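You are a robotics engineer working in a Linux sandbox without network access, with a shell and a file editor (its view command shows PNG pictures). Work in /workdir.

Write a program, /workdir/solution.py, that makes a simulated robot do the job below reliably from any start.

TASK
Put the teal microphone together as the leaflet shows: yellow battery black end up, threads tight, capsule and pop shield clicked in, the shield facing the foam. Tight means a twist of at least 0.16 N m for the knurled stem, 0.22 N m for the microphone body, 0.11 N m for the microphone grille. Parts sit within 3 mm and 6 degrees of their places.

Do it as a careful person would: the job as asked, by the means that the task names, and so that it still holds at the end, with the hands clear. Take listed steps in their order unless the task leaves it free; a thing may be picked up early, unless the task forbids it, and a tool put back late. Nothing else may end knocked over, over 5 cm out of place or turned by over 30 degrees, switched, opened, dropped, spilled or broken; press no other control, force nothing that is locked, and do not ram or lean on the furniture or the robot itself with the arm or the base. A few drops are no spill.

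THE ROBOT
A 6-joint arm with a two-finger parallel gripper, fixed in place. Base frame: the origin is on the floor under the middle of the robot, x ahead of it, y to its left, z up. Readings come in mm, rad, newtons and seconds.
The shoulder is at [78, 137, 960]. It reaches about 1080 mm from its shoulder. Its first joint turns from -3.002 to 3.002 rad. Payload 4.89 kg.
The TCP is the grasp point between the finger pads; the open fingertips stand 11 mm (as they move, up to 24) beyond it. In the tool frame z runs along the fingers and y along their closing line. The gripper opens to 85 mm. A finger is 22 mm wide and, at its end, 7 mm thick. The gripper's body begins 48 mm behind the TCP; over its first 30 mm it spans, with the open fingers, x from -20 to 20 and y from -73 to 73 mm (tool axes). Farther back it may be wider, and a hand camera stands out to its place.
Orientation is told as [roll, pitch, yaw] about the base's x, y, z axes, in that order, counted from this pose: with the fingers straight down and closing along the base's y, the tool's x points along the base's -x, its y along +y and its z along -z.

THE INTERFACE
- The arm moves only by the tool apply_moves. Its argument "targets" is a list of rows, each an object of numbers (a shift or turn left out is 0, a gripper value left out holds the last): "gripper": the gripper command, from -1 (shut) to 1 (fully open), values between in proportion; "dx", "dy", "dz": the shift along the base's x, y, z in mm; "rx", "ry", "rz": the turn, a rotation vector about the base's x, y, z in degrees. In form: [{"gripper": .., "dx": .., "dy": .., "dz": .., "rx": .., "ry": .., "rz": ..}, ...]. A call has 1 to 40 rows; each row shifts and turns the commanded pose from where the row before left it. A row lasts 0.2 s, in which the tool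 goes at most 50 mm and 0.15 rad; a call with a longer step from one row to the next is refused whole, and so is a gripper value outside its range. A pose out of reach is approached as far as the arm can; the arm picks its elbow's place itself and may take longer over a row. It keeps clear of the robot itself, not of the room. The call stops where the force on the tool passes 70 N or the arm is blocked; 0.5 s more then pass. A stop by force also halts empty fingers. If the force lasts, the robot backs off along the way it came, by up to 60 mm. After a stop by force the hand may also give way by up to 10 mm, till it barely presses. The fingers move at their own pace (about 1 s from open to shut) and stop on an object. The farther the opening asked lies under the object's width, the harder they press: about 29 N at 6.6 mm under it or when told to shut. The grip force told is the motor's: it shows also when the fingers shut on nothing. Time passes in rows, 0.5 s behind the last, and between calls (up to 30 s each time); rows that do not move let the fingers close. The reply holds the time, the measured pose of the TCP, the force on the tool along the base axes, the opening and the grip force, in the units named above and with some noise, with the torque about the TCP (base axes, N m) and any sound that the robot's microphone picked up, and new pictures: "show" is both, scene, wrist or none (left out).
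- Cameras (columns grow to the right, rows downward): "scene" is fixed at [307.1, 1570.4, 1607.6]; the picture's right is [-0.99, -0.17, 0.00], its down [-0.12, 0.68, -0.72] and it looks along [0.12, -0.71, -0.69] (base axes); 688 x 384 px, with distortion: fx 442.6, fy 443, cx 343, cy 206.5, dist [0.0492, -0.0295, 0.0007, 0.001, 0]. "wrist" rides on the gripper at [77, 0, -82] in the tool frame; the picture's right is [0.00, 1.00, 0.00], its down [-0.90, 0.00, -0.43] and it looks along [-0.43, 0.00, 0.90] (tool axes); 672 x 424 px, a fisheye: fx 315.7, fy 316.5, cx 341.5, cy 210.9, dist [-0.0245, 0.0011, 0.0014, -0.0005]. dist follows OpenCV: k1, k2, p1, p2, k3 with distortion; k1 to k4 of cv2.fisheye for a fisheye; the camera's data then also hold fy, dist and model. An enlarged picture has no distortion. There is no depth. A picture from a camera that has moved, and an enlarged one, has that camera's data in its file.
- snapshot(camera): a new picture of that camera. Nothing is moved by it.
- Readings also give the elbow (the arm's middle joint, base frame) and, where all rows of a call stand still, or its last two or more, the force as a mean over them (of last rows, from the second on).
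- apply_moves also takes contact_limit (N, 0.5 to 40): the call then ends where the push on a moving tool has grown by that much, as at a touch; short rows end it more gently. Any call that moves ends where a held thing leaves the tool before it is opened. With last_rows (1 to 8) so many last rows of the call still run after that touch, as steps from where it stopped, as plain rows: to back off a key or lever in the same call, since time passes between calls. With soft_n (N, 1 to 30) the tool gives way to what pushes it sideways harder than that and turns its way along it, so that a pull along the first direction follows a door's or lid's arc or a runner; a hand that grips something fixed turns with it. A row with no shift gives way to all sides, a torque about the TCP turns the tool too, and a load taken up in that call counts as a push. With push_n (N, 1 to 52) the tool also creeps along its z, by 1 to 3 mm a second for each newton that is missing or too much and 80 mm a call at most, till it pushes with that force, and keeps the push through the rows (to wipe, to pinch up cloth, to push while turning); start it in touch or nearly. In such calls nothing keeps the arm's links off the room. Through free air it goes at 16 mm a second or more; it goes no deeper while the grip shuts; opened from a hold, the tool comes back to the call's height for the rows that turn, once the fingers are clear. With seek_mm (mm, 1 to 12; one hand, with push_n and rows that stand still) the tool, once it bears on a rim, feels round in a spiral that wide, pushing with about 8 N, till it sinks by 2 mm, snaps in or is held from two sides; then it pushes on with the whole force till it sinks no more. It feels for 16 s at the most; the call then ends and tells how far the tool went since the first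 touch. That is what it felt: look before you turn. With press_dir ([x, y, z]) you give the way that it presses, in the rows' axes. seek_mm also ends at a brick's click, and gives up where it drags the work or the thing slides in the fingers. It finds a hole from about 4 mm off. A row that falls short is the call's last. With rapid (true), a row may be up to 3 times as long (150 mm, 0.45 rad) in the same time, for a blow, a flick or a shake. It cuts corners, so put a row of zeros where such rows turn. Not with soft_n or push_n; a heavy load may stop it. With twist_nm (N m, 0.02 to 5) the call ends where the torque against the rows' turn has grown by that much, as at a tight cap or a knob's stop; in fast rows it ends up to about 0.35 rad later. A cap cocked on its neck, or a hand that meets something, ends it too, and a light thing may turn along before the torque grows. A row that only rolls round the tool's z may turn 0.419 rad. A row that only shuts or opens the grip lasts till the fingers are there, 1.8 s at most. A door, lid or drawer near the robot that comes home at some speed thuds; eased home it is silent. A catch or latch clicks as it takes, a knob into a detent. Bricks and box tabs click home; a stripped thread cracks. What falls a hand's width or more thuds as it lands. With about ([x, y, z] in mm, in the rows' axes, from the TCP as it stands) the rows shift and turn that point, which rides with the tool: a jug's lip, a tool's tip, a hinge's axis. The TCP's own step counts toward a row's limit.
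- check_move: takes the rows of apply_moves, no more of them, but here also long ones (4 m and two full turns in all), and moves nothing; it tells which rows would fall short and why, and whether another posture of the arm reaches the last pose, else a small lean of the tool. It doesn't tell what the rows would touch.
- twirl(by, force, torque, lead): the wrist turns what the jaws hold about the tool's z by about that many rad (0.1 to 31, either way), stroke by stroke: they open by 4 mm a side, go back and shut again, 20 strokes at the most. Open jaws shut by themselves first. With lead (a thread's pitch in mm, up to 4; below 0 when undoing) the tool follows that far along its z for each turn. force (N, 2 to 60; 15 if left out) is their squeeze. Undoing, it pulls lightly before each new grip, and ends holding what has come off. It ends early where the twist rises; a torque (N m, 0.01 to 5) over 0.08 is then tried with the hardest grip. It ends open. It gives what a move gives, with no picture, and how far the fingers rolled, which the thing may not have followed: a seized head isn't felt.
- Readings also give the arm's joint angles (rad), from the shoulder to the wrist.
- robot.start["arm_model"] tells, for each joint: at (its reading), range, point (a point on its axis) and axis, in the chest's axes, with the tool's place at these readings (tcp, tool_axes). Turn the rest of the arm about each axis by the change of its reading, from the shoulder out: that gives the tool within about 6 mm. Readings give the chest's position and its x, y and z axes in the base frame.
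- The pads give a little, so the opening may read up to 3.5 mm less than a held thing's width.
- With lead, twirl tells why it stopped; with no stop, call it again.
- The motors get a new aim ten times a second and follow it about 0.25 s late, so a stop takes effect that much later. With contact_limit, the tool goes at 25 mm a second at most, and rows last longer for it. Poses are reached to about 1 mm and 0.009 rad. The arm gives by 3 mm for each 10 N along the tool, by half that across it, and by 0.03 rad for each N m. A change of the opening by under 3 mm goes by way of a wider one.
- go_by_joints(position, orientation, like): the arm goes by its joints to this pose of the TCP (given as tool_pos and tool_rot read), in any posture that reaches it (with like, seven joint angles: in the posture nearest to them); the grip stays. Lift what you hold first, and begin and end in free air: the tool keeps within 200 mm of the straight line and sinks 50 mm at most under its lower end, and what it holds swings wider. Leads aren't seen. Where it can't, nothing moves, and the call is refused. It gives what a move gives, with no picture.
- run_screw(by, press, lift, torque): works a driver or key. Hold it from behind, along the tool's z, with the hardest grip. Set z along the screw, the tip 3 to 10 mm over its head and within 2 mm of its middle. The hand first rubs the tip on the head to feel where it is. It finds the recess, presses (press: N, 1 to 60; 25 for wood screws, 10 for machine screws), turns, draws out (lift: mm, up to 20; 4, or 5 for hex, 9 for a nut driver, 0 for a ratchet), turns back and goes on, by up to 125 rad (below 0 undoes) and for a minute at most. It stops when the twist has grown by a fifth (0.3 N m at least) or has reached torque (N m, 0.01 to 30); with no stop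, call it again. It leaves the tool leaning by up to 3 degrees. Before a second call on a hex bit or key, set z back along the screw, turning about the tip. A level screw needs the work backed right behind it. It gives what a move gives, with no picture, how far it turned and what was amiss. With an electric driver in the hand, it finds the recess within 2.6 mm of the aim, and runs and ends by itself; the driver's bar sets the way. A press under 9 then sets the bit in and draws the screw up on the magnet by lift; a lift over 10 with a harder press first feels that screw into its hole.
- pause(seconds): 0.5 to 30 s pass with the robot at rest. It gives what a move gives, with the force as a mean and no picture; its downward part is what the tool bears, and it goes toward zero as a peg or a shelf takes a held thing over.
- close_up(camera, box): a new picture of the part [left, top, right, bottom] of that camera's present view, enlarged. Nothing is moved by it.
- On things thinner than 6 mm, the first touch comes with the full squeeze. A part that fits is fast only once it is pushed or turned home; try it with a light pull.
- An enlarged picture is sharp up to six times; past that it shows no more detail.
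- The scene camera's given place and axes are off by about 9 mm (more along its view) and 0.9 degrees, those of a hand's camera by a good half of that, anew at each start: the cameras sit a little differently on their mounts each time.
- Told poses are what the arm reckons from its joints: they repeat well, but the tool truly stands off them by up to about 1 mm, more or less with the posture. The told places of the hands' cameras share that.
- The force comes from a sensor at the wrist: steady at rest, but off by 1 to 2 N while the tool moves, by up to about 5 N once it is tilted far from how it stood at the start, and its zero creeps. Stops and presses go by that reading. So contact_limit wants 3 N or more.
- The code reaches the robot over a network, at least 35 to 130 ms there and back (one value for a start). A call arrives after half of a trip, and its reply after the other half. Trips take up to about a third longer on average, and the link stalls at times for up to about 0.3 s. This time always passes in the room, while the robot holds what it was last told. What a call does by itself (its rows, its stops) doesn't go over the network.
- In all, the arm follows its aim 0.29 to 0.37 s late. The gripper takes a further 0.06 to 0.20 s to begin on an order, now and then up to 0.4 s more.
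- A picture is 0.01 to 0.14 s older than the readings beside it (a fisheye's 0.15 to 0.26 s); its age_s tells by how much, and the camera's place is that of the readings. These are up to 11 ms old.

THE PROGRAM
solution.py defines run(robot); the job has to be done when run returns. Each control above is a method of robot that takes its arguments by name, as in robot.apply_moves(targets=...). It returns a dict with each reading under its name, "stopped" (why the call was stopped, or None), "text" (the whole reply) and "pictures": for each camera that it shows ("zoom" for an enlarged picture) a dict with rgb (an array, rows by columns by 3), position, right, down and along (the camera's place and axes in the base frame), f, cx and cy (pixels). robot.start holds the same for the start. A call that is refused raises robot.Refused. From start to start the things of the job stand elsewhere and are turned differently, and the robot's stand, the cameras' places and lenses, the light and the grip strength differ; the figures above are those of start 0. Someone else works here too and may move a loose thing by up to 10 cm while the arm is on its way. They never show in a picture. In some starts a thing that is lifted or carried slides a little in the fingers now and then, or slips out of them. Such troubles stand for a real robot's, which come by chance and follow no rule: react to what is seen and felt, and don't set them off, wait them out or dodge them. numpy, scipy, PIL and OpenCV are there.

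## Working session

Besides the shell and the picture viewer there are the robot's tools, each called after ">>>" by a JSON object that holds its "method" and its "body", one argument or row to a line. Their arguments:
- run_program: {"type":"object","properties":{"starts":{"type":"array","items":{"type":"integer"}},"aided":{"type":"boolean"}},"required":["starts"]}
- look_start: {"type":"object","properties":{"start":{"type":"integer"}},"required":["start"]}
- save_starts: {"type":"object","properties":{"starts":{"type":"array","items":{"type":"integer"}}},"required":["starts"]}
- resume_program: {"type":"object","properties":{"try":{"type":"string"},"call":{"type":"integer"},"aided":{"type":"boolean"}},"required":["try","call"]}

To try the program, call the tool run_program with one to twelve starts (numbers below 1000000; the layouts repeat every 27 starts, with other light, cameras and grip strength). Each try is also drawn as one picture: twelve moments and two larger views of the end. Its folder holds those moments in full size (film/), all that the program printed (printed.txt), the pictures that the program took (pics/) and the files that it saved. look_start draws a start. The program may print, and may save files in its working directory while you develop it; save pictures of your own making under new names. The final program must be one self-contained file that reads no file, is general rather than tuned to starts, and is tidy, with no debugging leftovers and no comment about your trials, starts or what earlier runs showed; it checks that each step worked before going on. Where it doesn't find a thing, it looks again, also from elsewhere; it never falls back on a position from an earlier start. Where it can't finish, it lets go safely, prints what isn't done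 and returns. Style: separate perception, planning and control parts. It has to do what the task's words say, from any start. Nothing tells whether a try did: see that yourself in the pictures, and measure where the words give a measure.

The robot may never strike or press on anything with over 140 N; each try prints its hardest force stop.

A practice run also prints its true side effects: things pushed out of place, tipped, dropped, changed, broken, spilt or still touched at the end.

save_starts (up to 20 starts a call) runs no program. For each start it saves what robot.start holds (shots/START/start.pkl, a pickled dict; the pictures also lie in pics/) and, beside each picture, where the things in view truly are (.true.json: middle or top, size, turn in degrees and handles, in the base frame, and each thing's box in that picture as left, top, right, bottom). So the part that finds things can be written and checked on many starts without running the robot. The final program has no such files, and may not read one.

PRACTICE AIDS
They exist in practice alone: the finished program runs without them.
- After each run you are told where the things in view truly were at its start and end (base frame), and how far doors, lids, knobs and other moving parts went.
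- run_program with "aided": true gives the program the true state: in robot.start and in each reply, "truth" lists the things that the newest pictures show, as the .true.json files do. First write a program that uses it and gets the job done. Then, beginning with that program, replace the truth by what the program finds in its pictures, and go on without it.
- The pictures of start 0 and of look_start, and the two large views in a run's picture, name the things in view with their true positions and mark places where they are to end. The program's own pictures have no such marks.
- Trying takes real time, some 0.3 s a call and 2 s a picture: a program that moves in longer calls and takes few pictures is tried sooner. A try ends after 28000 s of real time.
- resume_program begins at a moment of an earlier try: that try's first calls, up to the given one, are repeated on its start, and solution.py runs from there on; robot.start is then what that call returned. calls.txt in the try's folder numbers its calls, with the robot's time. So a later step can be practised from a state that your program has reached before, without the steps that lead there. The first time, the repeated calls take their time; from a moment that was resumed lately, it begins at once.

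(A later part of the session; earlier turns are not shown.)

```bash
cd /workdir; cat src/10_base.py src/20_shapes.py
```

```text
"""Assembles the teal microphone: stem, shock mount, body, battery, capsule, grille, foam, pop shield.

The file has five parts: shapes, perception, planning, control, and the job that ties them together.
Lengths are in mm, angles in radians, forces in N, and places in the robot's base frame.
"""
from contextlib import suppress
from dataclasses import dataclass, field
from functools import cached_property
from itertools import groupby, islice, product

import cv2
import numpy as np
from scipy.optimize import least_squares
from scipy.sparse.csgraph import connected_components
from scipy.spatial import cKDTree
from scipy.spatial.transform import Rotation

UP = np.array([0.0, 0.0, 1.0])
DEG = np.pi / 180
USUAL_DESK = 760.0      # a first guess at the desk's height, until it is measured


class Trouble(Exception):
    """A step did not work out."""


def unit(v):
    v = np.asarray(v, float)
    return v / (np.linalg.norm(v, axis=-1, keepdims=True) + 1e-12)


def turn(vector):
    return Rotation.from_rotvec(vector).as_matrix()


def heading(angle):
    return np.array([np.cos(angle), np.sin(angle), 0.0])


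def headings(angles):
    return np.stack([np.cos(angles), np.sin(angles), np.zeros_like(angles)], axis=-1)


def bearing(v):
    return float(np.arctan2(v[1], v[0]))


def wrap(angle):
    return (angle + np.pi) % (2 * np.pi) - np.pi


def apart(a, b):
    """The distance between two places, seen from above."""
    return float(np.hypot(a[0] - b[0], a[1] - b[1]))


@dataclass(frozen=True)
class Pose:
    """A place p and axes R (as columns)."""
    p: np.ndarray
    R: np.ndarray = field(default_factory=lambda: np.eye(3))

    def __matmul__(self, other):
        return Pose(self.p + self.R @ other.p, self.R @ other.R)

    def inverse(self):
        return Pose(-self.R.T @ self.p, self.R.T)

    def out(self, points):
        """From this pose's own axes to the base frame."""
        return np.asarray(points) @ self.R.T + self.p

    def into(self, points):
        return (np.asarray(points) - self.p) @ self.R

    def shifted(self, by):
        return Pose(self.p + by, self.R)

    def turned(self, vector, about):
        spin = turn(vector)
        return Pose(about + spin @ (self.p - about), spin @ self.R)

    @property
    def axis(self):
        return self.R[:, 2]

    @property
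    def lean(self):
        """The angle between the z axis and the vertical."""
        return float(np.arccos(np.clip(self.R[2, 2], -1, 1)))


# ======================================================================== shapes

class Lathe:
    """A solid of revolution, set in its part at `frame`.

    Its outline runs from the middle of the underside outward and up, in rows of radius, height and the
    colour of the stretch that begins there.
    """
    CELL = 0.25

    def __init__(self, outline, frame=Pose(np.zeros(3))):
        self.frame = frame
        self.corners = np.array([row[:2] for row in outline], float)
        self.colours = np.array([row[2] for row in outline[:-1]])
        self.runs = np.diff(self.corners, axis=0)
        self.normals = unit(self.runs)[:, ::-1] * [1, -1]
        self.radius = self.corners[:, 0].max()
        self.low, self.high = self.corners[:, 1].min(), self.corners[:, 1].max()
        half = (self.corners - [0, self.low]) / self.CELL + 2
        section = np.zeros((int(half[:, 1].max()) + 4, int(half[:, 0].max()) + 4), np.uint8)
        cv2.fillPoly(section, [np.int32(np.round(np.where(self.corners * [1, 0] + [0, 1] == 0, 0, half)))], 1)
        self.section = cv2.erode(section, np.ones((3, 3), np.uint8)) > 0

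    def holds(self, points):
        rows = (points[..., 2] - self.low) / self.CELL + 2.5
        cols = np.hypot(points[..., 0], points[..., 1]) / self.CELL + 2.5
        height, width = self.section.shape
        return self.section[np.clip(rows, 0, height - 1).astype(int), np.minimum(cols, width - 1).astype(int)]

    def distance(self, points):
        """How near the points, given in the part's axes, come to the cylinder round this solid."""
        x, y, z = self.frame.into(points).T
        aside, beyond = np.hypot(x, y) - self.radius, np.maximum(self.low - z, z - self.high)
        return np.hypot(np.maximum(aside, 0), np.maximum(beyond, 0)).min(initial=np.inf)

    def skin(self, gap):
        """Points about `gap` apart all over the surface, with their normals and colours."""
        points, normals, colours = [], [], []
        for corner, run, normal, colour in zip(self.corners, self.runs, self.normals, self.colours):
            count = max(1, round(np.linalg.norm(run) / gap))
            for r, z in corner + np.outer((np.arange(count) + 0.5) / count, run):
                area = 2 * np.pi * r * np.linalg.norm(run) / count
                ring = headings(np.linspace(0, 2 * np.pi, max(3, round(area / gap ** 2)), endpoint=False) + z)
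                points.append(ring * r + UP * z)
                normals.append(ring * normal[0] + UP * normal[1])
                colours += [colour] * len(ring)
        return self.frame.out(np.vstack(points)), np.vstack(normals) @ self.frame.R.T, np.array(colours)

    def edges(self, eye, fineness):
        """Points and tangents of the contours, creases and colour borders that face the eye."""
        eye = self.frame.into(eye)
        gap = max(0.8, np.sqrt(self.radius * max(self.radius, self.high - self.low)) / fineness)
        points, tangents = [], []
        for i in range(1, len(self.runs)):
            r, z = self.corners[i]
            ring = headings(np.linspace(0, 2 * np.pi, max(12, round(2 * np.pi * r / gap)), endpoint=False))
            before, after = (n[0] * (ring @ eye - r) + n[1] * (eye[2] - z) > 0 for n in self.normals[i - 1:i + 1])
            marked = self.colours[i - 1] != self.colours[i] or self.normals[i - 1] @ self.normals[i] < 0.8
            ring = ring[before | after if marked else before ^ after]
            points.append(ring * r + UP * z)
            tangents.append(np.cross(UP, ring))
        for corner, run, normal in zip(self.corners, self.runs, self.normals):
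            cosine = (normal @ corner - normal[1] * eye[2]) / (normal[0] * np.hypot(eye[0], eye[1]) + 1e-9)
            count = round(np.linalg.norm(run) / gap)
            if abs(cosine) < 1 and count:
                line = corner + np.outer((np.arange(count) + 0.5) / count, run)
                for side in headings(bearing(eye) + np.arccos(cosine) * np.array([-1, 1])):
                    points.append(np.outer(line[:, 0], side) + np.outer(line[:, 1], UP))
                    tangents.append(np.tile(unit(side * run[0] + UP * run[1]), (count, 1)))
        return self.frame.out(np.vstack(points)), np.vstack(tangents) @ self.frame.R.T


@dataclass(eq=False)
class Part:
    """A part of the microphone. Its own origin is the middle of its underside and z points up."""
    name: str
    solids: tuple
    width: float = 0.0      # where the fingers take it
    tips: float = 0.0       # how far above its underside the fingertips end
    mouth: float = 0.0      # height of its underside over the desk where it meets what is already built
    seat: float = 0.0       # the same once it is mounted
    thread: float = 0.0     # how much of that way it is screwed
    twist: float = 0.0      # N m that count as tight
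    clicks: bool = False

    def __post_init__(self):
        self.cloud = self.skin(5.0)[0]
        outer = self.skin(1.0)[0]
        self.height = round(outer[:, 2].max(), 1)
        self.radius = np.hypot(outer[:, 0], outer[:, 1]).max()
        self.middle = UP * self.height / 2
        self.patches = self.skin(np.sqrt(len(outer) / 250))
        points, normals, colours = self.patches
        self.tint = max(sorted(set(colours)), key=list(colours).count)
        self.core = np.quantile(points[colours == self.tint], [0.3, 0.5, 0.7], axis=0) * UP

    def skin(self, gap):
        return [np.concatenate(group) for group in zip(*(solid.skin(gap) for solid in self.solids))]

    def hides(self, points, eye):
        """Which of the points this part hides from the eye; all in the part's own axes."""
        reach = np.hypot(self.height, 2 * self.radius)
        rays = unit(eye - points)
        middle = np.maximum(np.einsum("ij,ij->i", UP * self.height / 2 - points, rays), 0)
        steps = np.maximum(middle - reach / 2, 0.6)[:, None] + reach * np.linspace(0, 1, 60) ** 1.5
        samples = points[:, None] + rays[:, None] * steps[..., None]
        return np.any([solid.holds(solid.frame.into(samples)).any(axis=1) for solid in self.solids], axis=0)


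SOCKET_RADIUS = 52.2
DISC_HEIGHT = 140.7

FOOT = Part("foot", (Lathe([(0, 0, "slate"), (66, 0, "slate"), (67.9, 2, "slate"), (67.9, 13.8, "slate"),
                            (62.9, 20, "slate"), (4.6, 20, "steel"), (4.6, 29, "steel"), (4, 30, "steel"),
                            (0, 30, "")]),))
SOCKET = Part("socket", (Lathe([(0, 0, "gold"), (8.3, 0, "gold"), (8.3, 16, "gold"), (5.2, 16, "gold"), (4.3, 15, "black"),
                                (4.3, 2, "black"), (0, 2, "")]),), seat=20)
STEM = Part("knurled stem", (Lathe([(0, 0, "steel"), (12.4, 0, "steel"), (12.4, 40, "steel"), (4.7, 40, "steel"),
                                    (4.7, 53.1, "steel"), (4.1, 53.8, "steel"), (0, 53.8, "")]),),
            width=25, tips=14, mouth=30, seat=20, thread=4.7, twist=0.16)
MOUNT = Part("shock mount", (Lathe([(5.5, 0, "black"), (28.9, 0, "black"), (28.9, 7.6, "red"), (28.9, 11.9, "black"),
                                    (28.9, 14.7, "red"), (28.9, 19, "black"), (28.9, 22, "black"), (24.9, 22, "black"),
                                    (23.3, 20.5, "black"), (23.3, 4, "black"), (5.5, 4, "black"), (5.5, 0, "")]),),
             width=58, tips=4, mouth=74, seat=60)
BODY = Part("body", (Lathe([(0, 0, "teal"), (20.9, 0, "teal"), (20.9, 63.7, "steel"), (20.9, 67.8, "teal"),
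                            (20.9, 75.4, "teal"), (18, 75.4, "gold"), (18, 81.6, "gold"), (15.3, 81.6, "gold"),
                            (15.3, 75.4, "teal"), (8.5, 75.4, "teal"), (7.6, 74.1, "black"), (7.6, 30, "black"),
                            (0, 30, "")]),),
            width=42, tips=38, mouth=74, seat=64, thread=4.7, twist=0.22)
BATTERY = Part("battery", (Lathe([(0, 0, "gold"), (7, 0, "gold"), (7, 37.8, "black"), (7, 48.5, "black"),
                                  (2.7, 48.5, "steel"), (2.7, 49.6, "steel"), (0, 49.6, "")]),),
               width=14, tips=30, mouth=140, seat=99)
CAPSULE = Part("capsule", (Lathe([(0, 0, "gold"), (14.9, 0, "gold"), (15, 15.7, "white"), (15, 27.9, "gold"),
                                  (14.8, 34.4, "gold"), (12, 34.4, "gold"), (12, 34, "gold"), (0, 34, "")]),),
               width=30, tips=13, mouth=146, seat=139, clicks=True)
GRILLE = Part("grille", (Lathe([(0, 0, "steel"), (21, 0, "steel"), (21, 11.9, "grey"), (21, 38, "grey"),
                                (19.9, 43, "grey"), (17.2, 47, "grey"), (12, 49, "grey"), (0, 50, "")]),),
              width=42, tips=14, mouth=146, seat=139, thread=3.0, twist=0.11)
FOAM = Part("foam cover", (Lathe([(0, 0, "orange"), (28.3, 0, "orange"), (29, 8, "orange"), (28.8, 45, "orange"),
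                                  (25.8, 53.5, "orange"), (0, 58, "")]),),
            width=58, tips=22, mouth=186, seat=141)
RIM = [(35.9 + 3.8 * np.cos(angle), 3.8 * np.sin(angle), "black") for angle in np.linspace(-np.pi / 2, np.pi / 2, 9)]
SHIELD = Part("pop shield", (Lathe([(0, 0, "steel"), (4, 0, "steel"), (4, 19.2, "black"), (6.2, 19.2, "black"),
                                    (6.2, 49.1, "black"), (2.55, 49.1, "black"), (2.55, 102, "black"), (0, 102, "")]),
                             Lathe([(0, -3.8, "black"), *RIM, (0, 3.8, "")],
                                   Pose(UP * DISC_HEIGHT, turn([0, np.pi / 2, 0])))),
              width=8, tips=160, mouth=36, seat=20, clicks=True)
HOLDER_FLOOR = 4.5
ORDER = (STEM, MOUNT, BODY, BATTERY, CAPSULE, GRILLE, FOAM, SHIELD)

FINGERS_DOWN = np.diag([-1.0, 1.0, -1.0])
MAX_OPENING = 85.0


def tool_axes(yaw, tilt=0.0):
    """Fingers down, then tilted about their closing line away from the camera's side, then turned by yaw."""
    return turn(UP * yaw) @ turn([0, -tilt, 0]) @ FINGERS_DOWN


def fingertip(opening):
    """How far the fingertips stand beyond the TCP."""
    return min(24.0, np.sqrt(57.1 ** 2 - (opening / 2 - 4.9) ** 2) - 32)


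def hand_boxes(opening):
    """Boxes (low corner, high corner) in tool axes that cover the hand; the first two are the fingers."""
    tip, half = fingertip(opening), opening / 2
    sided = [((-11, half, tip - 38), (11, half + 14, tip)),
             ((-20, half, -50), (20, half + 20, tip - 33)),
             ((-16, half, -60), (16, half + 31, tip - 40))]
    boxes = [box for low, high in sided
             for box in ((low, high), ((low[0], -high[1], low[2]), (high[0], -low[1], high[2])))]
    knuckle = 66 + 7 * opening / MAX_OPENING
    boxes += [((-20, -knuckle, -100), (20, knuckle, -48)),
              ((-40, -42, -300), (40, 42, -80)),
              ((-57, -20, -118), (-35, 20, -72)),
              ((35, -15, -120), (102, 15, -68))]
    return np.array(boxes, float)
```

```bash
cd /workdir; cat src/30_see.py
```

```text
# ======================================================================== perception

def told_camera(picture):
    axes = np.array([picture["right"], picture["down"], picture["along"]]).T
    return Pose(np.array(picture["position"], float), Rotation.from_matrix(axes).as_matrix())


def to_pixels(lens, points):
    """Where points, given in a camera's own axes, show in its picture."""
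    x, y, z = np.moveaxis(points, -1, 0)
    radius = np.hypot(x, y) + 1e-9
    if lens.get("model") == "fisheye":
        angle = np.arctan2(radius, z)
        scale = angle * np.polyval([*lens["dist"][3::-1], 1], angle ** 2) / radius
    else:
        scale = 1 / np.maximum(z, 1.0)
        if lens.get("model") == "radial":
            scale = scale * np.polyval([*lens["dist"][1::-1], 1], np.minimum(radius * scale, 1.5) ** 2)
    return np.stack([lens["f"] * x * scale + lens["cx"], lens.get("fy", lens["f"]) * y * scale + lens["cy"]], axis=-1)


def sample(image, pixels):
    """The image's values at these pixels, 0 outside it."""
    flat = np.float32(np.clip(pixels, -9, 9999)).reshape(-1, 2)
    padded = np.resize(flat, (len(flat) // 1024 + 1, 1024, 2))
    values = cv2.remap(image, padded, None, cv2.INTER_LINEAR).reshape(-1, *image.shape[2:])[:len(flat)]
    return values.reshape(*pixels.shape[:-1], *image.shape[2:])


# Ranges of brightness, red against green, and yellow against blue, all relative to the white desk.
COLOURS = {"desk": ((0.65, 1.15), (-0.004, 0.004), (-0.004, 0.004)),
           "black": ((0.0, 0.5), (-0.02, 0.02), (-0.03, 0.03)),
           "slate": ((0.15, 0.75), (-0.02, 0.01), (-0.03, 0.01)),
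           "grey": ((0.38, 0.76), (-0.015, 0.015), (-0.03, 0.02)),
           "steel": ((0.4, 1.6), (-0.015, 0.015), (0.005, 0.04)),
           "white": ((0.5, 1.0), (-0.015, 0.03), (-0.02, 0.06)),
           "gold": ((0.2, 0.9), (0.02, 0.12), (0.10, 0.34)),
           "orange": ((0.25, 0.9), (0.19, 0.36), (0.19, 0.36)),
           "red": ((0.1, 0.6), (0.10, 0.36), (0.05, 0.18)),
           "teal": ((0.1, 0.8), (-0.24, -0.06), (-0.16, -0.02))}


class View:
    """One picture, with the camera's pose, and the hand (its pose and opening) if that may be in the way."""

    def __init__(self, picture, hand=None, white=None):
        self.lens = {key: picture[key] for key in ("f", "fy", "cx", "cy", "dist", "model") if key in picture}
        self.told = self.camera = told_camera(picture)
        self.hand, self.screens = hand, []
        rgb = picture["rgb"].astype(np.float32)
        self.size = np.array(rgb.shape[1::-1])
        self.white = self.desk_colour(rgb) if white is None else white
        blur = 0.7 if "model" in picture else 1.4
        self.colour = cv2.GaussianBlur(rgb / self.white, (0, 0), blur)
        tone = np.sqrt(self.colour + 6 / self.white)
        gx, gy = (cv2.Scharr(tone, -1, dx, 1 - dx) * (blur / 32) for dx in (1, 0))
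        self.slopes = np.dstack([gx, gy])
        power = (gx ** 2 + gy ** 2).sum(axis=2)
        self.floor = max(0.008, 3 * float(np.sqrt(np.percentile(power[::3, ::3], 35))))
        self.grain = np.dstack([(gx ** 2 - gy ** 2).sum(axis=2), 2 * (gx * gy).sum(axis=2)]) / (
            power + self.floor ** 2)[..., None]

    @staticmethod
    def desk_colour(rgb):
        """The desk is the large bright surface without colour; it sets white balance and exposure."""
        pixels = rgb[::4, ::4].reshape(-1, 3)
        level = pixels.mean(axis=1)
        plain = (np.ptp(pixels, axis=1) < 0.3 * level) & (level > 0.6 * np.percentile(level, 90))
        return np.median(pixels[plain] if plain.any() else pixels, axis=0) + 1

    @cached_property
    def clear(self):
        """1 where the picture shows the room, 0 at its rim and on the hand."""
        mask = np.zeros(self.size[::-1], np.float32)
        cv2.circle(mask, (self.size // 2).tolist(), int(self.size[0] * (0.49 if "model" in self.lens else 1)), 1, -1)
        if self.hand:
            lattice = np.stack(np.meshgrid(*[np.linspace(0, 1, 6)] * 3), axis=-1).reshape(-1, 3)
            for low, high in hand_boxes(self.hand[1])[:7]:
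                pixels = self.pixels(self.hand[0].out(low + lattice * (high - low)))
                cv2.fillConvexPoly(mask, cv2.convexHull(np.int32(np.clip(pixels, -3000, 3000))), 0)
        return mask

    def likeness(self, pixels, colour):
        """From 0 to 1, how well the picture at these pixels has that colour."""
        red, green, blue = np.moveaxis(sample(self.colour, pixels), -1, 0)
        total = red + green + blue
        shade = total / 3, (red - green) / (total + 0.15), ((red + green) / 2 - blue) / (total + 0.15)
        excess = sum(((value - np.clip(value, *span)) / slack) ** 2
                     for value, span, slack in zip(shade, COLOURS[colour], (0.06, 0.018, 0.02)))
        return np.exp(-excess / 2)

    def pixels(self, points, camera=None):
        return to_pixels(self.lens, (camera or self.camera).into(points))

    def rays(self, pixels):
        """The directions in which these pixels of a fisheye picture look."""
        flat = (pixels - [self.lens["cx"], self.lens["cy"]]) / [self.lens["f"], self.lens["fy"]]
        angles = np.linspace(0, 1.6, 200)
        angle = np.interp(np.linalg.norm(flat, axis=1), angles * np.polyval([*self.lens["dist"][3::-1], 1], angles ** 2), angles)
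        return np.c_[unit(flat) * np.sin(angle)[:, None], np.cos(angle)] @ self.camera.R.T

    def scale(self, point):
        """Pixels per mm near a point."""
        return self.lens["f"] / np.linalg.norm(point - self.camera.p)

    def shows(self, points):
        """Which points are in the frame and not behind the hand."""
        pixels = self.pixels(points)
        shown = ((pixels > 2) & (pixels < self.size - 3)).all(axis=-1) & (self.camera.into(points)[..., 2] > 20)
        if "model" in self.lens:
            shown &= np.abs(pixels - self.size / 2) ** 2 @ [1, 1] < (0.5 * self.size[0] - 6) ** 2
        if self.hand:
            tool, opening = self.hand
            eye = tool.into(self.camera.p)
            rays = tool.into(points) - eye + 1e-9
            for box in hand_boxes(opening)[:7]:
                a, b = (box[0] - eye) / rays, (box[1] - eye) / rays
                shown &= np.minimum(a, b).max(axis=-1) > np.minimum(np.maximum(a, b).min(axis=-1), 1.0)
        return shown & ~self.screened(points)

    def screened(self, points):
        """Which points lie behind the other things (parts with their places) that are set as screens."""
        hidden = np.zeros(len(points), bool)
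        for part, place in self.screens:
            hidden |= part.hides(place.into(points), place.into(self.camera.p))
        return hidden

    def cover(self, things):
        """A mask of the pixels on and next to these things."""
        mask = np.zeros(self.size[::-1], np.uint8)
        for part, place in things:
            pixels = self.pixels(place.out(part.cloud))
            cv2.fillConvexPoly(mask, cv2.convexHull(np.int32(np.clip(pixels, -3000, 3000))), 1)
        return cv2.dilate(mask, np.ones((13, 13))) > 0

    def outline(self, part, place, fineness=14):
        """Points (in the part's axes) on the part's edges as seen from here, and their normals in the picture."""
        eye = place.into(self.camera.p)
        points, tangents = (np.vstack(group) for group in zip(*(solid.edges(eye, fineness) for solid in part.solids)))
        free = ~part.hides(points, eye)
        points, tangents = points[free], tangents[free]
        along = unit(self.pixels(place.out(points + 0.1 * tangents)) - self.pixels(place.out(points)))
        return points, along[:, ::-1] * [1, -1]

    def edge_support(self, pixels, normals):
        """For each pixel, from -1 to 1, how well an edge in the picture runs across its normal."""
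        doubled = np.stack([normals[:, 0] ** 2 - normals[:, 1] ** 2, 2 * normals[:, 0] * normals[:, 1]], axis=-1)
        return (sample(self.grain, pixels) * doubled).sum(axis=-1)

    def colour_match(self, part, place, shifts):
        """For each shift of a part, how well the picture has its colours; small patches count for more."""
        points, normals, colours = part.patches
        eye = place.into(self.camera.p)
        facing = (unit(eye - points) * normals).sum(axis=1)
        lifted = points + 0.3 * normals
        facing *= (facing > 0.3) & ~part.hides(lifted, eye) & ~self.screened(place.out(lifted))
        total, weight = np.zeros(len(shifts)), 1e-6
        for colour in sorted(set(colours[facing > 0])):
            chosen = (facing > 0) & (colours == colour)
            pixels = self.pixels(place.out(points[chosen]) + shifts[:, None])
            share = facing[chosen] * sample(self.clear, pixels) / np.sqrt(facing[chosen].sum())
            total += (self.likeness(pixels, colour) * share).sum(axis=1)
            weight += share.sum(axis=1)
        return total / weight

    def evidence(self, part, place, shifts):
        """For each shift of a part, how well its edges and colours match, and how much of it is in view."""
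        points, normals = self.outline(part, place, fineness=6)
        pixels = self.pixels(place.out(points) + shifts[:, None])
        clear = sample(self.clear, pixels)
        edges = (self.edge_support(pixels, normals) * clear).sum(axis=1) / (clear.sum(axis=1) + 1)
        return np.maximum(edges, 0) * self.colour_match(part, place, shifts), clear.mean(axis=1) ** 2

    def nearest_edges(self, pixels, normals, reach):
        """For each pixel, the place of the best edge within `reach` pixels along its normal, and a weight."""
        steps = np.linspace(-reach, reach, 2 * int(reach) + 7)
        slopes = sample(self.slopes, pixels[:, None] + steps[:, None] * normals[:, None])
        strength = np.linalg.norm(slopes[..., :3] * normals[:, None, :1] + slopes[..., 3:] * normals[:, None, 1:], axis=2)
        left, middle, right = strength[:, :-2], strength[:, 1:-1], strength[:, 2:]
        merit = middle / (middle + 2 * self.floor) * ((middle >= left) & (middle > right))
        best = np.argmax(merit * (1 - 0.6 * (steps[1:-1] / reach) ** 2), axis=1)
        left, middle, right, merit = (v[np.arange(len(best)), best] for v in (left, middle, right, merit))
        between = np.clip(0.5 * (left - right) / (left - 2 * middle + right - 1e-9), -0.5, 0.5)
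        return pixels + (steps[best + 1] + between * (steps[1] - steps[0]))[:, None] * normals, merit


def fit_edges(sights, spread, reaches=(2.0, 1.0, 0.7)):
    """Finds the parameters that lay model edges on picture edges.

    sights(parameters) lists (view, camera pose, part, part's place); `spread` is how far each parameter is
    expected to stand from 0. Gives the parameters and the share of the edges that were then found in place.
    """
    spread = np.array(spread, float)
    x = np.zeros(len(spread))
    for reach in reaches:
        matches = []
        for view, camera, part, place in sights(x * spread):
            view.camera = camera
            points, normals = view.outline(part, place)
            shown = view.shows(place.out(points))
            points, normals, scale = points[shown], normals[shown], view.scale(place.out(UP * part.height / 2))
            found, merit = view.nearest_edges(view.pixels(place.out(points)), normals, max(1.5, reach * scale))
            matches.append((points, normals, found, merit, max(0.25 * scale, 0.4)))

        def misses(x):
            return np.concatenate([((view.pixels(place.out(points), camera) - found) * normals).sum(axis=1) / tolerance
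                                   for (view, camera, _, place), (points, normals, found, _, tolerance)
                                   in zip(sights(x * spread), matches)])

        merits = np.concatenate([match[3] for match in matches])
        if len(merits) < 12:
            return x * spread, 0.0
        for _ in range(5):
            miss = misses(x)
            weights = merits / (1 + (miss / reach) ** 2)
            slope = np.array([misses(x + step) - miss for step in 1e-3 * np.eye(len(x))]).T / 1e-3
            x = x - np.linalg.solve(slope.T @ (slope * weights[:, None]) + np.eye(len(x)), slope.T @ (weights * miss) + x)
    return x * spread, float(np.mean((np.abs(misses(x)) < 2) & (merits > 0.25)))


def best_shift(views, part, place, shifts):
    """Of these shifts of a part, the one with the most edge support, and that support."""
    total, count = 0.0, 0
    for view in views:
        points, normals = view.outline(part, place)
        points = place.out(points)
        shown = view.shows(points)
        total = total + view.edge_support(view.pixels(points[shown] + shifts[:, None]), normals[shown]).sum(axis=1)
        count += shown.sum()
    best = np.argmax(total)
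    return shifts[best], total[best] / max(count, 20)


def grid(first, second, span, step):
    """Shifts within `span` along two directions."""
    a, b = np.meshgrid(*[np.arange(-span, span + step / 2, step)] * 2)
    return np.outer(a, first) + np.outer(b, second)


EAST, NORTH = np.eye(3)[:2]


def fit_pose(views, part, place, shifts, turns=(), pivot=None, reaches=(2.0, 1.0, 0.7)):
    """Fits a part's pose to the edges in the views; gives the pose and the share of edges found in place.

    It may shift along the rows of `shifts` and turn about those of `turns`, by about their length.
    """
    freedom = np.array([np.r_[shift, 0, 0, 0] for shift in shifts] + [np.r_[0, 0, 0, spin] for spin in turns])
    pivot = place.out(part.middle) if pivot is None else pivot

    def moved(x):
        change = x @ freedom
        return place.turned(change[3:], pivot).shifted(change[:3])

    x, share = fit_edges(lambda x: [(v, v.camera, part, moved(x)) for v in views], np.ones(len(freedom)), reaches)
    return moved(x), share


def fit_level(views, part, place, span):
    """Fits a part's place at a known height, within `span` of the given one."""
    place = place.shifted(best_shift(views, part, place, grid(EAST, NORTH, span, max(0.5, span / 24)))[0])
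    return fit_pose(views, part, place, [3 * EAST, 3 * NORTH])


def fit_shield(views, place):
    """Fits the pop shield as it stands, leaning a little, in its holder."""
    disc, tries = place.out(UP * DISC_HEIGHT), []
    for yaw in np.arange(-12, 13, 3) * DEG:
        turned = place.turned(UP * yaw, disc)
        shift, support = best_shift(views, SHIELD, turned, grid(EAST, NORTH, 6, 1))
        tries.append((support, turned.shifted(shift)))
    return fit_pose(views, SHIELD, max(tries, key=lambda item: item[0])[1], [3 * EAST, 3 * NORTH, UP],
                    [0.04 * EAST, 0.04 * NORTH, 0.05 * UP], disc, (5, 3, 2, 1, 0.7))


def fit_held(view, part, place):
    """Fits a part between the fingers. It mostly stays or slides straight down; more freedom has to fit better."""
    tool, opening = view.hand
    across = tool.R[:, 1]
    pad, ahead = tool.p + tool.axis * (fingertip(opening) - 12), np.cross(across, UP)
    fits = []
    for aside, pivots in [(True, True)] if part is SHIELD else product((False, True), repeat=2):
        shifts, tries = np.unique(grid(ahead * aside, UP, 14, 1), axis=0), []
        for pitch in (0, -0.06, 0.06, -0.14, 0.14) if pivots else (0,):
            pitched = place.turned(pitch * across, pad)
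            shift, support = best_shift([view], part, pitched, shifts)
            tries.append((support - 0.2 * abs(pitch), pitched.shifted(shift)))
        for moved, guess in enumerate((place, max(tries, key=lambda item: item[0])[1])):
            fitted, share = fit_pose([view], part, guess, [ahead * (3 if aside else 0.1), 0.4 * across, 3 * UP],
                                     [0.04 * across, 0.008 * ahead] if pivots else [], pad, (3, 2, 1, 0.7, 0.5))
            fits.append((share - 0.08 * aside - 0.04 * pivots - 0.02 * moved, fitted, share))
    return max(fits, key=lambda fit: fit[0])[1:]


def fit_seated(view, part, seat):
    """Fits a part on the microphone, where it may sit too high, and the shield also askew."""
    place = seat.shifted(best_shift([view], part, seat, np.outer(np.arange(-6, 22, 0.5), UP))[0])
    turns = [0.02 * EAST, 0.02 * NORTH, 0.05 * UP] if part is SHIELD else []
    return fit_pose([view], part, place, [0.1 * EAST, 0.1 * NORTH, 3 * UP], turns, place.p, (3, 2, 1, 0.7))


def find_socket(views, foot):
    """The place of the brass socket on the foot, and the share of its edges that were found."""
    middle = Pose(foot.p + UP * SOCKET.seat)
    shifts = SOCKET_RADIUS * headings(np.arange(0, 360, 1.5) * DEG)
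    scores = sum(view.colour_match(SOCKET, middle, shifts) for view in views)
    return fit_level(views, SOCKET, middle.shifted(shifts[np.argmax(scores)]), 5)


def sight_foot(view, foot):
    """The direction, in the camera's own axes, in which the foot shows near this place; None if it does not."""
    if view.shows(foot.out(FOOT.cloud)).mean() < 0.6:
        return None
    ray = unit(foot.p - view.camera.p)
    guesses = [foot.shifted(ray * depth) for depth in (0, -7, 7)]
    shift, _, guess = max(((*best_shift([view], FOOT, guess, grid(EAST, NORTH, 24, 1)), guess) for guess in guesses),
                          key=lambda item: item[1])
    place, share = fit_pose([view], FOOT, guess.shifted(shift), 3 * np.eye(3))
    return unit(view.camera.into(place.out(FOOT.middle))) if share > 0.5 else None


def calibrate(views, foot, doubt):
    """Finds the wrist camera's mounting error (in its own axes) and the foot's place from views all round it.

    The foot's given height is good to `doubt` mm.
    """
    sightings = [(view, ray) for view in views if (ray := sight_foot(view, foot)) is not None]
    if len(sightings) < 3 or sightings[-1][0] is not views[-1]:
        raise Trouble("the foot does not show where it was")

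    def unpack(x):
        return Pose(x[:3], turn(x[3:6])), foot.shifted(x[6:])

    def gaps(x):
        error, place = unpack(x)
        return np.array([unit((view.told @ error).into(place.out(FOOT.middle))) - ray for view, ray in sightings])

    def sights(x):
        error, place = unpack(rough + x)
        return [(view, view.told @ error, FOOT, place) for view, _ in sightings]

    spread = np.array([4, 4, 4, 0.008, 0.008, 0.008, 15, 15, doubt])
    rough = least_squares(lambda x: np.r_[gaps(x * spread).ravel() / 0.002, x], np.zeros(9), loss="soft_l1").x * spread
    if np.abs(gaps(rough)).max() > 0.012:
        raise Trouble("the foot has moved between two pictures")
    error, place = unpack(rough + fit_edges(sights, spread, (2.5, 1.5, 1.0, 0.7))[0])
    for view in views:
        view.camera = view.told @ error
    return error, place


def stances(part, point):
    """The ways in which a part may stand at this point of the desk."""
    if part is SHIELD:
        return [Pose(point + UP * HOLDER_FLOOR, turn(UP * yaw)) for yaw in np.arange(0, 180, 20) * DEG]
    return [Pose(point)]


def search(views, part, poses, span, count=4):
    """The likeliest places of a part, each with its score: one of the poses, shifted by up to `span`."""
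    step = float(np.clip(1.5 / max(view.scale(poses[0].p) for view in views), 2.0, 6.0))
    cell, found = grid(EAST, NORTH, 30, step), []
    for offset, stance in product(grid(EAST, NORTH, 60 * np.ceil(span / 60 - 0.5), 60), poses):
        if np.linalg.norm(offset) > span + 40:
            continue
        tile, hint, seen = stance.shifted(offset), 0.0, 1e-3
        for view in views:
            pixels = view.pixels(tile.out(part.core) + cell[:, None])
            clear = sample(view.clear, pixels)
            hint, seen = hint + (view.likeness(pixels, part.tint) * clear).sum(axis=1), seen + clear.sum(axis=1)
        shifts = cell[hint / seen > 0.4]
        if len(shifts):
            matches, weights = np.array([view.evidence(part, tile, shifts) for view in views]).transpose(1, 0, 2)
            scores = (matches * weights).sum(axis=0) / (weights.sum(axis=0) + 0.15)
            found.append((float(scores.max()), tile.shifted(shifts[np.argmax(scores)])))
    best = []
    for score, place in sorted(found, key=lambda item: -item[0]):
        if all(apart(place.out(part.middle), other.out(part.middle)) > part.radius + 8 for _, other in best):
            best.append((score, place))
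    return best[:count]


def relief(view, partner, things, desk):
    """Points on the edges of what stands on the desk besides the known things, by stereo between two wide views."""
    window = grid(*np.eye(2), 3.6, 1.8)
    usable = [cv2.erode(v.clear, np.ones((11, 11)), borderValue=0) for v in (view, partner)]
    marked = (np.linalg.norm(view.slopes, axis=2) > 1.5 * view.floor) & (usable[0] > 0) & ~view.cover(things)
    pixels = 2.0 * np.argwhere(marked[::2, ::2])[:, ::-1]
    rays = view.rays(pixels)

    def patches(source, middles):
        tone = np.sqrt(sample(source.colour, middles[:, None] + window) + 0.03)
        return (tone - tone.mean(axis=1, keepdims=True)).reshape(len(middles), -1)

    pattern = patches(view, pixels)
    step = 0.7 / (view.lens["f"] * np.linalg.norm(view.camera.p - partner.camera.p))
    nearness = np.arange(1 / 1800, 1 / 120, step)
    costs = np.empty((len(nearness), len(pixels)), np.float32)
    for cost, value in zip(costs, nearness):
        there = partner.pixels(view.camera.p + rays / value)
        other = patches(partner, there)
        cost[:] = ((pattern - other) ** 2).sum(axis=1) / (pattern ** 2 + other ** 2 + 1e-5).sum(axis=1)
        cost[sample(usable[1], there) < 1] = 1
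    best = np.clip(costs.argmin(axis=0), 1, len(costs) - 2)
    low, middle, high = (costs[best + i, np.arange(len(best))] for i in (-1, 0, 1))
    rival = np.where(np.abs(np.arange(len(costs))[:, None] - best) > 4, costs, 1).min(axis=0)
    sure = (middle < 0.15) & (rival > 1.5 * middle + 0.06) & (np.maximum(low, high) < 1)
    between = np.clip((low - high) / (2 * (low - 2 * middle + high) + 1e-6), -0.5, 0.5)
    points = (view.camera.p + rays / (nearness[best] + between * step)[:, None])[sure]
    return points[points[:, 2] > desk + 12]


def solid_points(points, views):
    """Drops the points that stand alone or through which some view sees the bare desk."""
    for view in views:
        pixels = view.pixels(points)
        busy = cv2.dilate(np.linalg.norm(view.slopes, axis=2), np.ones((5, 5)))
        bare = (sample(busy, pixels) < view.floor) & (view.likeness(pixels, "desk") > 0.7)
        points = points[~(bare & (sample(view.clear, pixels) > 0))]
    return points[cKDTree(points).query_ball_point(points, 10.0, return_length=True) >= 8]


def work_areas(view, middle):
    """Where the room camera sees parts: first the places that have the most other parts near them."""
    groups = [search([view], part, stances(part, middle), 1000, 2) for part in (FOOT, FOAM, BODY, MOUNT, CAPSULE)]

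    def merit(match):
        near = [max([s for s, p in group if apart(p.p, match[1].p) < 400], default=0) for group in groups]
        return match[0] + sum(near)

    return [place.p for score, place in sorted(sum(groups, []), key=merit, reverse=True) if score > 0.2]


def overlaps(part, place, things):
    """Whether a part at this place would stand in one of the things (parts with their places)."""
    def girth(thing):
        return 8.0 if thing is SHIELD else thing.radius
    return any(apart(place.out(part.middle), there.out(other.middle)) < 0.75 * (girth(part) + girth(other))
               for other, there in things if other is not part)


def find_parts(views, foot):
    """The places of the loose parts round the foot; where two matches overlap, the better one counts."""
    matches = [(score, part, place) for part in ORDER
               for score, place in search(views, part, stances(part, foot.p), 450)]
    places = {}
    for score, part, place in sorted(matches, key=lambda match: -match[0]):
        if score > 0.14 and part not in places and not overlaps(part, place, [(FOOT, foot), *places.items()]):
            places[part] = fit_shield(views, place)[0] if part is SHIELD else place
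    return places


def other_things(pairs, things, desk):
    """Points on all that stands on the desk apart from the known things, from stereo pairs."""
    points = np.vstack([relief(*views, things, desk) for pair in pairs for views in (pair, pair[::-1])])
    points = solid_points(points, [view for pair in pairs for view in pair])
    known = cKDTree(np.vstack([place.out(part.cloud) for part, place in things]))
    points = points[known.query(points)[0] > 14]
    points = points[np.unique(np.round(points / 5), axis=0, return_index=True)[1]]
    tree = cKDTree(points)
    groups = connected_components(tree.sparse_distance_matrix(tree, 20), directed=False)[1]
    return points[np.bincount(groups)[groups] >= 14]


class Eyes:
    """Takes pictures with the wrist camera and measures parts in them."""

    def __init__(self, arm):
        self.arm, self.lens = arm, arm.robot.start["pictures"]["wrist"]
        self.white, self.error = None, Pose(np.zeros(3))

    def view(self, picture):
        view = View(picture, (self.arm.pose, self.arm.opening), self.white)
        view.camera = view.told @ self.error
        return view

    def wide(self):
        return self.view(self.arm.snapshot())

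    def close(self, points, margin):
        """An enlarged view of these points with `margin` mm to spare."""
        local = (self.arm.pose @ self.arm.mount @ self.error).into(points)
        pixels, size = to_pixels(self.lens, local), np.array(self.lens["rgb"].shape[1::-1])
        half = np.ptp(pixels, axis=0).max() / 2 + margin * self.lens["f"] / np.linalg.norm(local, axis=1).mean()
        half = np.clip(half, 30, size.min() / 2 - 2)
        middle = np.clip((pixels.min(axis=0) + pixels.max(axis=0)) / 2, half, size - half)
        return self.view(self.arm.close_up([*(middle - half), *(middle + half)]))

    def confirm(self, part, place, span, things=()):
        """The exact place of a part that is within `span` of the given one, or None if it is not there."""
        view = self.close(place.out(part.cloud), span + 5)
        view.screens = [(other, there) for other, there in things if other is not part]
        place, share = fit_shield([view], place) if part is SHIELD else fit_level([view], part, place, span)
        return place if self.convincing(view, part, place, share) else None

    def seated(self, part, seat, things):
        """Where a part sits on the microphone, or None if it does not show there."""
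        view = self.close(seat.out(part.cloud), 15)
        view.screens = [(other, there) for other, there in things if other is not part]
        place, share = fit_seated(view, part, seat)
        return place if self.convincing(view, part, place, share) else None

    @staticmethod
    def convincing(view, part, place, share):
        return share > 0.55 and view.colour_match(part, place, np.zeros((1, 3)))[0] > 0.45
```

```bash
cd /workdir; cat src/40_plan.py src/50_ctrl.py
```

```text
# ======================================================================== planning

class Reach:
    """Where the arm can go, worked out from the model that the robot gives of itself."""
    SPARE, ROLL = 10.0, 2.9

    def __init__(self, start):
        model = start["arm_model"]
        chest = Pose(np.array(start["chest position"]), np.array(start["chest axes"]).T)
        point, across = chest.out(model["point"]), chest.R @ model["axis"][1]
        tcp, tool_z = chest.out(model["tcp"]), chest.R @ model["tool_axes"][2]
        self.base = point[0]
        self.length = sum(np.linalg.norm(np.cross(point[b] - point[a], across)) for a, b in ((1, 3), (3, 4)))
        self.offset = (point[5] - point[0]) @ across
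        self.hand = (tcp - point[5]) @ tool_z
        self.wrist = np.linalg.norm(tcp - self.hand * tool_z - point[5])

    def solve(self, pose):
        """The length that the arm has to spare, the first and last joints' angles, and the wrist's joints."""
        centre = pose.p - self.hand * pose.axis
        swing = bearing(centre - self.base) - np.arcsin(min(1.0, self.offset / apart(centre, self.base)))
        across = heading(swing + np.pi / 2)
        ahead = unit(np.cross(pose.axis, across))
        bend = centre - self.wrist * ahead
        forearm_end = bend - self.offset * across
        spare = self.length - np.linalg.norm(forearm_end - self.base)
        roll = np.arctan2(pose.R[:, 1] @ ahead, -pose.R[:, 0] @ ahead)
        return spare, swing, roll, np.array([centre, bend, forearm_end])

    def reaches(self, pose):
        spare, _, roll, _ = self.solve(pose)
        return spare > self.SPARE and abs(roll) < self.ROLL

    def yaw(self, pose):
        """The tool's yaw, counted on as the last joint winds."""
        _, swing, roll, _ = self.solve(pose)
        return swing - roll + wrap(bearing(pose.R[:, 1]) - np.pi / 2 - swing + roll)

    def outward(self, point):
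        return bearing(point - self.base)

    def between(self, a, b):
        """Poses along the straight way from a to b that never wind the last joint past its end."""
        yaws = self.yaw(a), self.yaw(b)
        first, last = (turn(-UP * yaw) @ pose.R for yaw, pose in zip(yaws, (a, b)))
        tip = Rotation.from_matrix(last @ first.T).as_rotvec()
        angle = abs(yaws[1] - yaws[0]) + np.linalg.norm(tip)
        count = int(max(np.linalg.norm(b.p - a.p) / 35, angle / 0.14)) + 1
        return [Pose(a.p + t * (b.p - a.p), turn(UP * (yaws[0] + t * (yaws[1] - yaws[0]))) @ turn(t * tip) @ first)
                for t in np.arange(1, count + 1) / count]


def box_distance(boxes, points):
    """The least distance between any of the boxes and any of the points."""
    outside = np.maximum(np.maximum(boxes[:, None, 0] - points, points - boxes[:, None, 1]), 0)
    return float(np.sqrt((outside ** 2).sum(axis=2).min())) if len(points) else np.inf


class Space:
    """The free space over the desk, given points on everything that stands there."""
    AMPLE, WRIST_RADIUS = 40.0, 65.0

    def __init__(self, reach, desk, points):
        self.reach, self.desk, self.points = reach, desk, points

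    def clearance(self, pose, opening, load=None):
        """The room around the hand and its load (a part and its pose in tool axes); below 0 if out of reach."""
        if not self.reach.reaches(pose):
            return -1.0
        boxes = hand_boxes(opening)
        rise = pose.p[2] + np.minimum(boxes[2:, 0] * pose.R[2], boxes[2:, 1] * pose.R[2]).sum(axis=1) - self.desk
        local = pose.into(self.points)
        local = local[(np.abs(local[:, :2]) < 150).all(axis=1) & (local[:, 2] < 70)]
        room = [self.AMPLE, rise.min(), box_distance(boxes, local)]
        high = self.points[self.points[:, 2] > self.desk + 100]
        if len(high):
            joints = self.reach.solve(pose)[3]
            room.append(np.linalg.norm(high[:, None] - joints, axis=2).min() - self.WRIST_RADIUS)
        if load:
            part, held = load
            room += [solid.distance((pose @ held).into(self.points)) for solid in part.solids]
        return max(0.0, min(room))

    def shaft(self, pose, opening, rise):
        """The least room on the way straight up from a pose."""
        return min(self.clearance(pose.shifted(UP * z), opening) for z in np.linspace(0, rise, int(rise / 30) + 2))

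    def ways(self, start, goal):
        """Ways up, across and down: first the low ones, then also those that are drawn in toward the arm."""
        for inward, rise in product((0, 60, 130, 220), (0, 30, 60, 100, 150, 200, 270)):
            z = max(start.p[2], goal.p[2]) + rise
            corners = [Pose(np.r_[end.p[:2], z] - inward * heading(self.reach.outward(end.p)), end.R)
                       for end in (start, goal)]
            stops = [start, *corners, goal]
            yield [pose for a, b in zip(stops, stops[1:]) if np.abs(a.p - b.p).max() + np.abs(a.R - b.R).max() > 1e-4
                   for pose in self.reach.between(a, b)]

    def route(self, start, goal, opening, load=None):
        """The first way with room all along, or else the best; near an end less room will do if that end has less."""
        ends = [(end.p, 0.8 * max(0.0, self.clearance(end, opening, load))) for end in (start, goal)]
        best, most = None, 0.1
        for way in self.ways(start, goal):
            margin = 1.0
            for pose in way[:-1]:
                wanted = min(25.0, *(room + 0.1 * np.linalg.norm(pose.p - end) for end, room in ends))
                margin = min(margin, (self.clearance(pose, opening, load) + 1) / (wanted + 1))
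                if margin <= most:
                    break
            if margin == 1:
                return way
            if margin > most:
                best, most = way, margin
        if best is None:
            raise Trouble("there is no free way for the hand")
        return best


def grip_pose(part, place, yaw, tilt):
    """The tool's pose that takes a part at this place; yaw and tilt are counted in the part's axes."""
    axes = tool_axes(yaw, tilt)
    pad = UP * (part.tips + 11 * abs(np.sin(tilt)) + 12 * np.cos(tilt))
    return place @ Pose(pad - axes[:, 2] * (fingertip(part.width) - 12), axes)


def aligned(tool, part, held, seat):
    """The pose nearest to the tool's that has the held part upright at its seat, the shield facing the right way."""
    place = tool @ held
    spin = unit(np.cross(place.axis, UP)) * place.lean
    if part is SHIELD:
        spin = spin + UP * wrap(2 * (bearing(seat.R[:, 0]) - bearing(place.R[:, 0]))) / 2
    return tool.turned(spin, place.p).shifted(seat.p - place.p)


@dataclass
class Bench:
    """What is known about the desk: the microphone as far as it is built, the loose parts and other things."""
    foot: Pose
    socket: Pose
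    others: np.ndarray = field(default_factory=lambda: np.zeros((0, 3)))
    loose: dict = field(default_factory=dict)
    mounted: list = field(default_factory=list)
    last_seen: dict = field(default_factory=dict)

    @property
    def desk(self):
        return self.foot.p[2]

    def seat(self, part, above=0.0):
        if part is SHIELD:
            return Pose(self.socket.p + UP * (part.seat - SOCKET.seat + above),
                        turn(UP * bearing(self.socket.p - self.foot.p)))
        return self.foot.shifted(UP * (part.seat + above))

    def stack(self):
        return [(FOOT, self.foot), (SOCKET, self.socket)] + [(part, self.seat(part)) for part in self.mounted]

    def things(self):
        return self.stack() + list(self.loose.items())

    def lose(self, part, point):
        """Notes that a part's place is no longer known, and where it last was."""
        self.loose.pop(part, None)
        self.mounted = [other for other in self.mounted if other is not part]
        self.last_seen[part] = np.r_[point[:2], self.desk]

    def move_foot(self, place):
        self.foot, self.socket = place, self.socket.shifted(place.p - self.foot.p)


class Planner:
    """Chooses poses of the hand that are in reach and keep clear of everything on the bench."""
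    YAWS = np.arange(160, -161, -8) * DEG
    ENOUGH = 20.0

    def __init__(self, reach, mount):
        self.reach, self.mount, self.bench = reach, mount, None

    def space(self, *without):
        if self.bench is None:
            return Space(self.reach, USUAL_DESK, np.zeros((0, 3)))
        clouds = [place.out(part.cloud) for part, place in self.bench.things() if part not in without]
        return Space(self.reach, self.bench.desk, np.vstack([self.bench.others, *clouds]))

    def lookout(self, point, height, yaw, tilt):
        """A pose with the camera `height` above a point, or as near to that as the arm gets."""
        axes, inward = tool_axes(yaw, tilt), -heading(self.reach.outward(point))
        poses = (Pose(point + UP * height + back * inward - axes @ self.mount.p, axes) for back in range(0, 600, 15))
        return next((pose for pose in poses if self.reach.reaches(pose)), None)

    def stereo_stations(self, foot):
        """Pairs of poses over and beside the foot: first looking down, then looking out across the desk."""
        yaw = self.reach.outward(foot.p)
        out, along = heading(yaw), heading(yaw + np.pi / 2)
        down = [(side, 430, -10 * DEG, 30, 40) for side in (-230, 0, 230)]
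        across = [(side, 450, 22 * DEG, 12, 26) for side in (230, 0, -230)]
        for side, height, tilt, back, aside in down + across:
            first = self.lookout(foot.p + side * along - 30 * out, height, yaw, tilt)
            yield first, first.shifted(-back * out - aside * np.copysign(1, side) * along)

    def near_views(self):
        """Poses close over the foot from different sides."""
        space, foot = self.space(), self.bench.foot.p
        for yaw, height, tilt in ((100, 170, 0), (50, 75, 0), (0, 110, 25), (-50, 170, 0), (-100, 75, 0)):
            options = (Pose(foot + UP * (height + more) - back * heading(self.reach.outward(foot)),
                            tool_axes(self.reach.outward(foot) + yaw * DEG, tilt * DEG))
                       for more in (0, 40, 90) for back in (0, 30, 60, 90, 120))
            yield from islice((pose for pose in options if space.shaft(pose, MAX_OPENING, 90) > 15), 1)

    @staticmethod
    def opening(part):
        return min(MAX_OPENING, part.width + 18)

    @staticmethod
    def release(part):
        return part.width + (7 if part is SHIELD else 12)

    def touch(self):
        """A pose with the shut fingertips on the foot's plate, or None if there is no room for one."""
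        bench, outward = self.bench, self.reach.outward(self.bench.foot.p)
        for tilt, side, yaw in product((0, 8 * DEG, 16 * DEG), (0, 55, -55), (0, 90, -90)):
            point = bench.foot.p + UP * SOCKET.seat - 38 * heading(outward + side * DEG)
            axes = tool_axes(outward + yaw * DEG, tilt)
            pose = Pose(point + UP * 11 * np.sin(tilt) - axes[:, 2] * fingertip(0), axes)
            if apart(point, bench.socket.p) > 32 and self.space(FOOT, SOCKET).shaft(pose, 0, 70) > 12:
                return pose
        return None

    @staticmethod
    def tilts(part):
        return np.array((30, 22, 38, 46) if part is SHIELD else (0, 15, 30, -15)) * DEG

    def pick(self, part):
        """The pose for taking a loose part such that it can be mounted in the same grip."""
        place, space = self.bench.loose[part], self.space(part)
        outward, options = self.reach.outward(place.p), []
        yaws = np.array([-0.5, 0.5]) * np.pi if part is SHIELD else outward + self.YAWS
        for rank, tilt in enumerate(self.tilts(part)):
            grips = [grip_pose(part, place, yaw, tilt) for yaw in yaws]
            there = min(10.0, self.setting(part, grips[0].inverse() @ place, self.bench.seat(part))[0])
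            for grip in grips:
                room = min(self.ENOUGH, space.shaft(grip, self.opening(part), part.height - part.tips + 90))
                awkward = abs(self.reach.yaw(grip) - outward) + 1.5 * rank
                options.append((min(room, there) >= 2, room + there - awkward, grip))
        free, _, grip = max(options, key=lambda option: option[:2])
        if not free:
            raise Trouble("there is no room to take it")
        return grip

    def setting(self, part, held, seat):
        """The room for the hand, and its pose, as it brings a held part to its seat."""
        space, outward = self.space(part, *self.bench.mounted), self.reach.outward(seat.p)
        plain = seat @ held.inverse()
        yaws = (0, np.pi) if part is SHIELD else outward + self.YAWS + np.pi / 2 - bearing(plain.R[:, 1])
        poses = [plain.turned(UP * yaw, seat.p) for yaw in yaws]
        rooms = [min(self.ENOUGH, space.shaft(pose, self.release(part), part.mouth - part.seat + 25)) for pose in poses]
        if part.thread:
            rooms = [min(rooms[i:i + 6]) if i + 6 <= len(rooms) else -1 for i in range(len(rooms))]
        return max(zip(rooms, poses), key=lambda option: option[0] - abs(self.reach.yaw(option[1]) - outward))

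    def foot_turn(self):
        """The least turn of the foot after which the hand can bring the shield to its socket."""
        grips = [grip_pose(SHIELD, Pose(np.zeros(3)), np.pi / 2, tilt).inverse() for tilt in self.tilts(SHIELD)]
        for angle in sorted(np.arange(-90, 91, 10) * DEG, key=abs):
            seat = self.bench.seat(SHIELD).turned(UP * angle, self.bench.foot.p)
            if any(self.setting(SHIELD, held, seat.shifted(UP * 8))[0] > 8 for held in grips):
                return angle
        return 0.0

    def stroke(self, part):
        """The longest free run of poses that turns a part clockwise on its thread."""
        seat = self.bench.seat(part, part.thread / 2)
        space, runs = self.space(part, *self.bench.mounted), []
        for tilt in np.array((0, 12, 24)) * DEG:
            poses = [grip_pose(part, seat, self.reach.outward(seat.p) + yaw, tilt) for yaw in self.YAWS]
            free = [space.shaft(pose, self.release(part), part.height) > 9 for pose in poses]
            for good, run in groupby(zip(free, poses), key=lambda item: item[0]):
                run = [pose for _, pose in run]
                runs += [(min(len(run), 14) - 12 * tilt, len(run), run)] if good else []
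        run = max(runs, key=lambda item: item[:2], default=(0, 0, []))[2]
        if len(run) < 5:
            raise Trouble("there is no room to turn it")
        return run


# ======================================================================== control

class Arm:
    """Moves the robot and keeps its latest readings."""

    def __init__(self, robot):
        self.robot, self.clicks = robot, 0
        self.read(robot.start)
        self.aim = self.pose
        self.mount = self.pose.inverse() @ told_camera(robot.start["pictures"]["wrist"])

    def read(self, reply):
        self.pose = Pose(np.array(reply["tool_pos"]),
                         Rotation.from_euler("xyz", reply["tool_rot"]).as_matrix() @ FINGERS_DOWN)
        self.force, self.torque = np.array(reply["contact_force"]), np.array(reply["torque"])
        self.opening, self.stopped = reply["grip_width"], reply["stopped"]
        self.clicks += any(line.startswith("heard") and ("snap" in line or "click" in line)
                           for line in reply["text"].splitlines())

    def follow(self, way, opening=None, rest=0, **limits):
        """Runs through the poses, one row each, then `rest` rows at a standstill. Tells whether it got to the end."""
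        rows = []
        for before, after in zip([self.aim, *way], way):
            step = np.r_[after.p - before.p, Rotation.from_matrix(after.R @ before.R.T).as_rotvec(degrees=True)]
            rows.append(dict(zip(("dx", "dy", "dz", "rx", "ry", "rz"), step.tolist())))
        rows += [{"dx": 0.0} for _ in range(max(rest, not rows))]
        if opening is not None:
            rows[0]["gripper"] = float(np.clip(2 * opening / MAX_OPENING - 1, -1, 1))
        for first in range(0, len(rows), 40):
            try:
                self.read(self.robot.apply_moves(targets=rows[first:first + 40], **limits))
            except self.robot.Refused as refusal:
                self.aim = self.pose
                raise Trouble(f"a move was refused: {refusal}") from refusal
            if self.stopped or "push_n" in limits:
                self.aim = self.pose
                return False
        self.aim = way[-1] if way else self.aim
        return True

    def go(self, goal, pace=35.0, **options):
        """A short straight move of `pace` mm a row."""
        start = self.aim
        spin = Rotation.from_matrix(goal.R @ start.R.T).as_rotvec()
        count = int(max(np.linalg.norm(goal.p - start.p) / pace, np.linalg.norm(spin) / 0.12)) + 1
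        return self.follow([Pose(start.p + t * (goal.p - start.p), turn(t * spin) @ start.R)
                            for t in np.arange(1, count + 1) / count], **options)

    def go_exactly(self, goal, **options):
        """Like go, but counted from where the tool is read to be, which takes out the play in the joints."""
        self.aim = self.pose
        return self.go(goal, **options)

    def rise(self, height, **options):
        return self.go(self.aim.shifted(UP * height), **options)

    def press(self, force, rows=3, **options):
        """Pushes straight down with this force."""
        self.follow([], rest=rows, push_n=force, press_dir=[0, 0, -1], **options)

    def set_opening(self, opening):
        self.follow([], opening=opening)

    def wait(self, seconds):
        self.read(self.robot.pause(seconds=seconds))

    def twist(self, point):
        """The torque on the tool about the vertical through this point."""
        return float(self.torque[2] + np.cross(self.pose.p - point, self.force)[2] / 1000)

    def snapshot(self, camera="wrist"):
        return self.robot.snapshot(camera=camera)["pictures"][camera]

    def close_up(self, box):
        return self.robot.close_up(camera="wrist", box=[int(round(v)) for v in box])["pictures"]["zoom"]
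```

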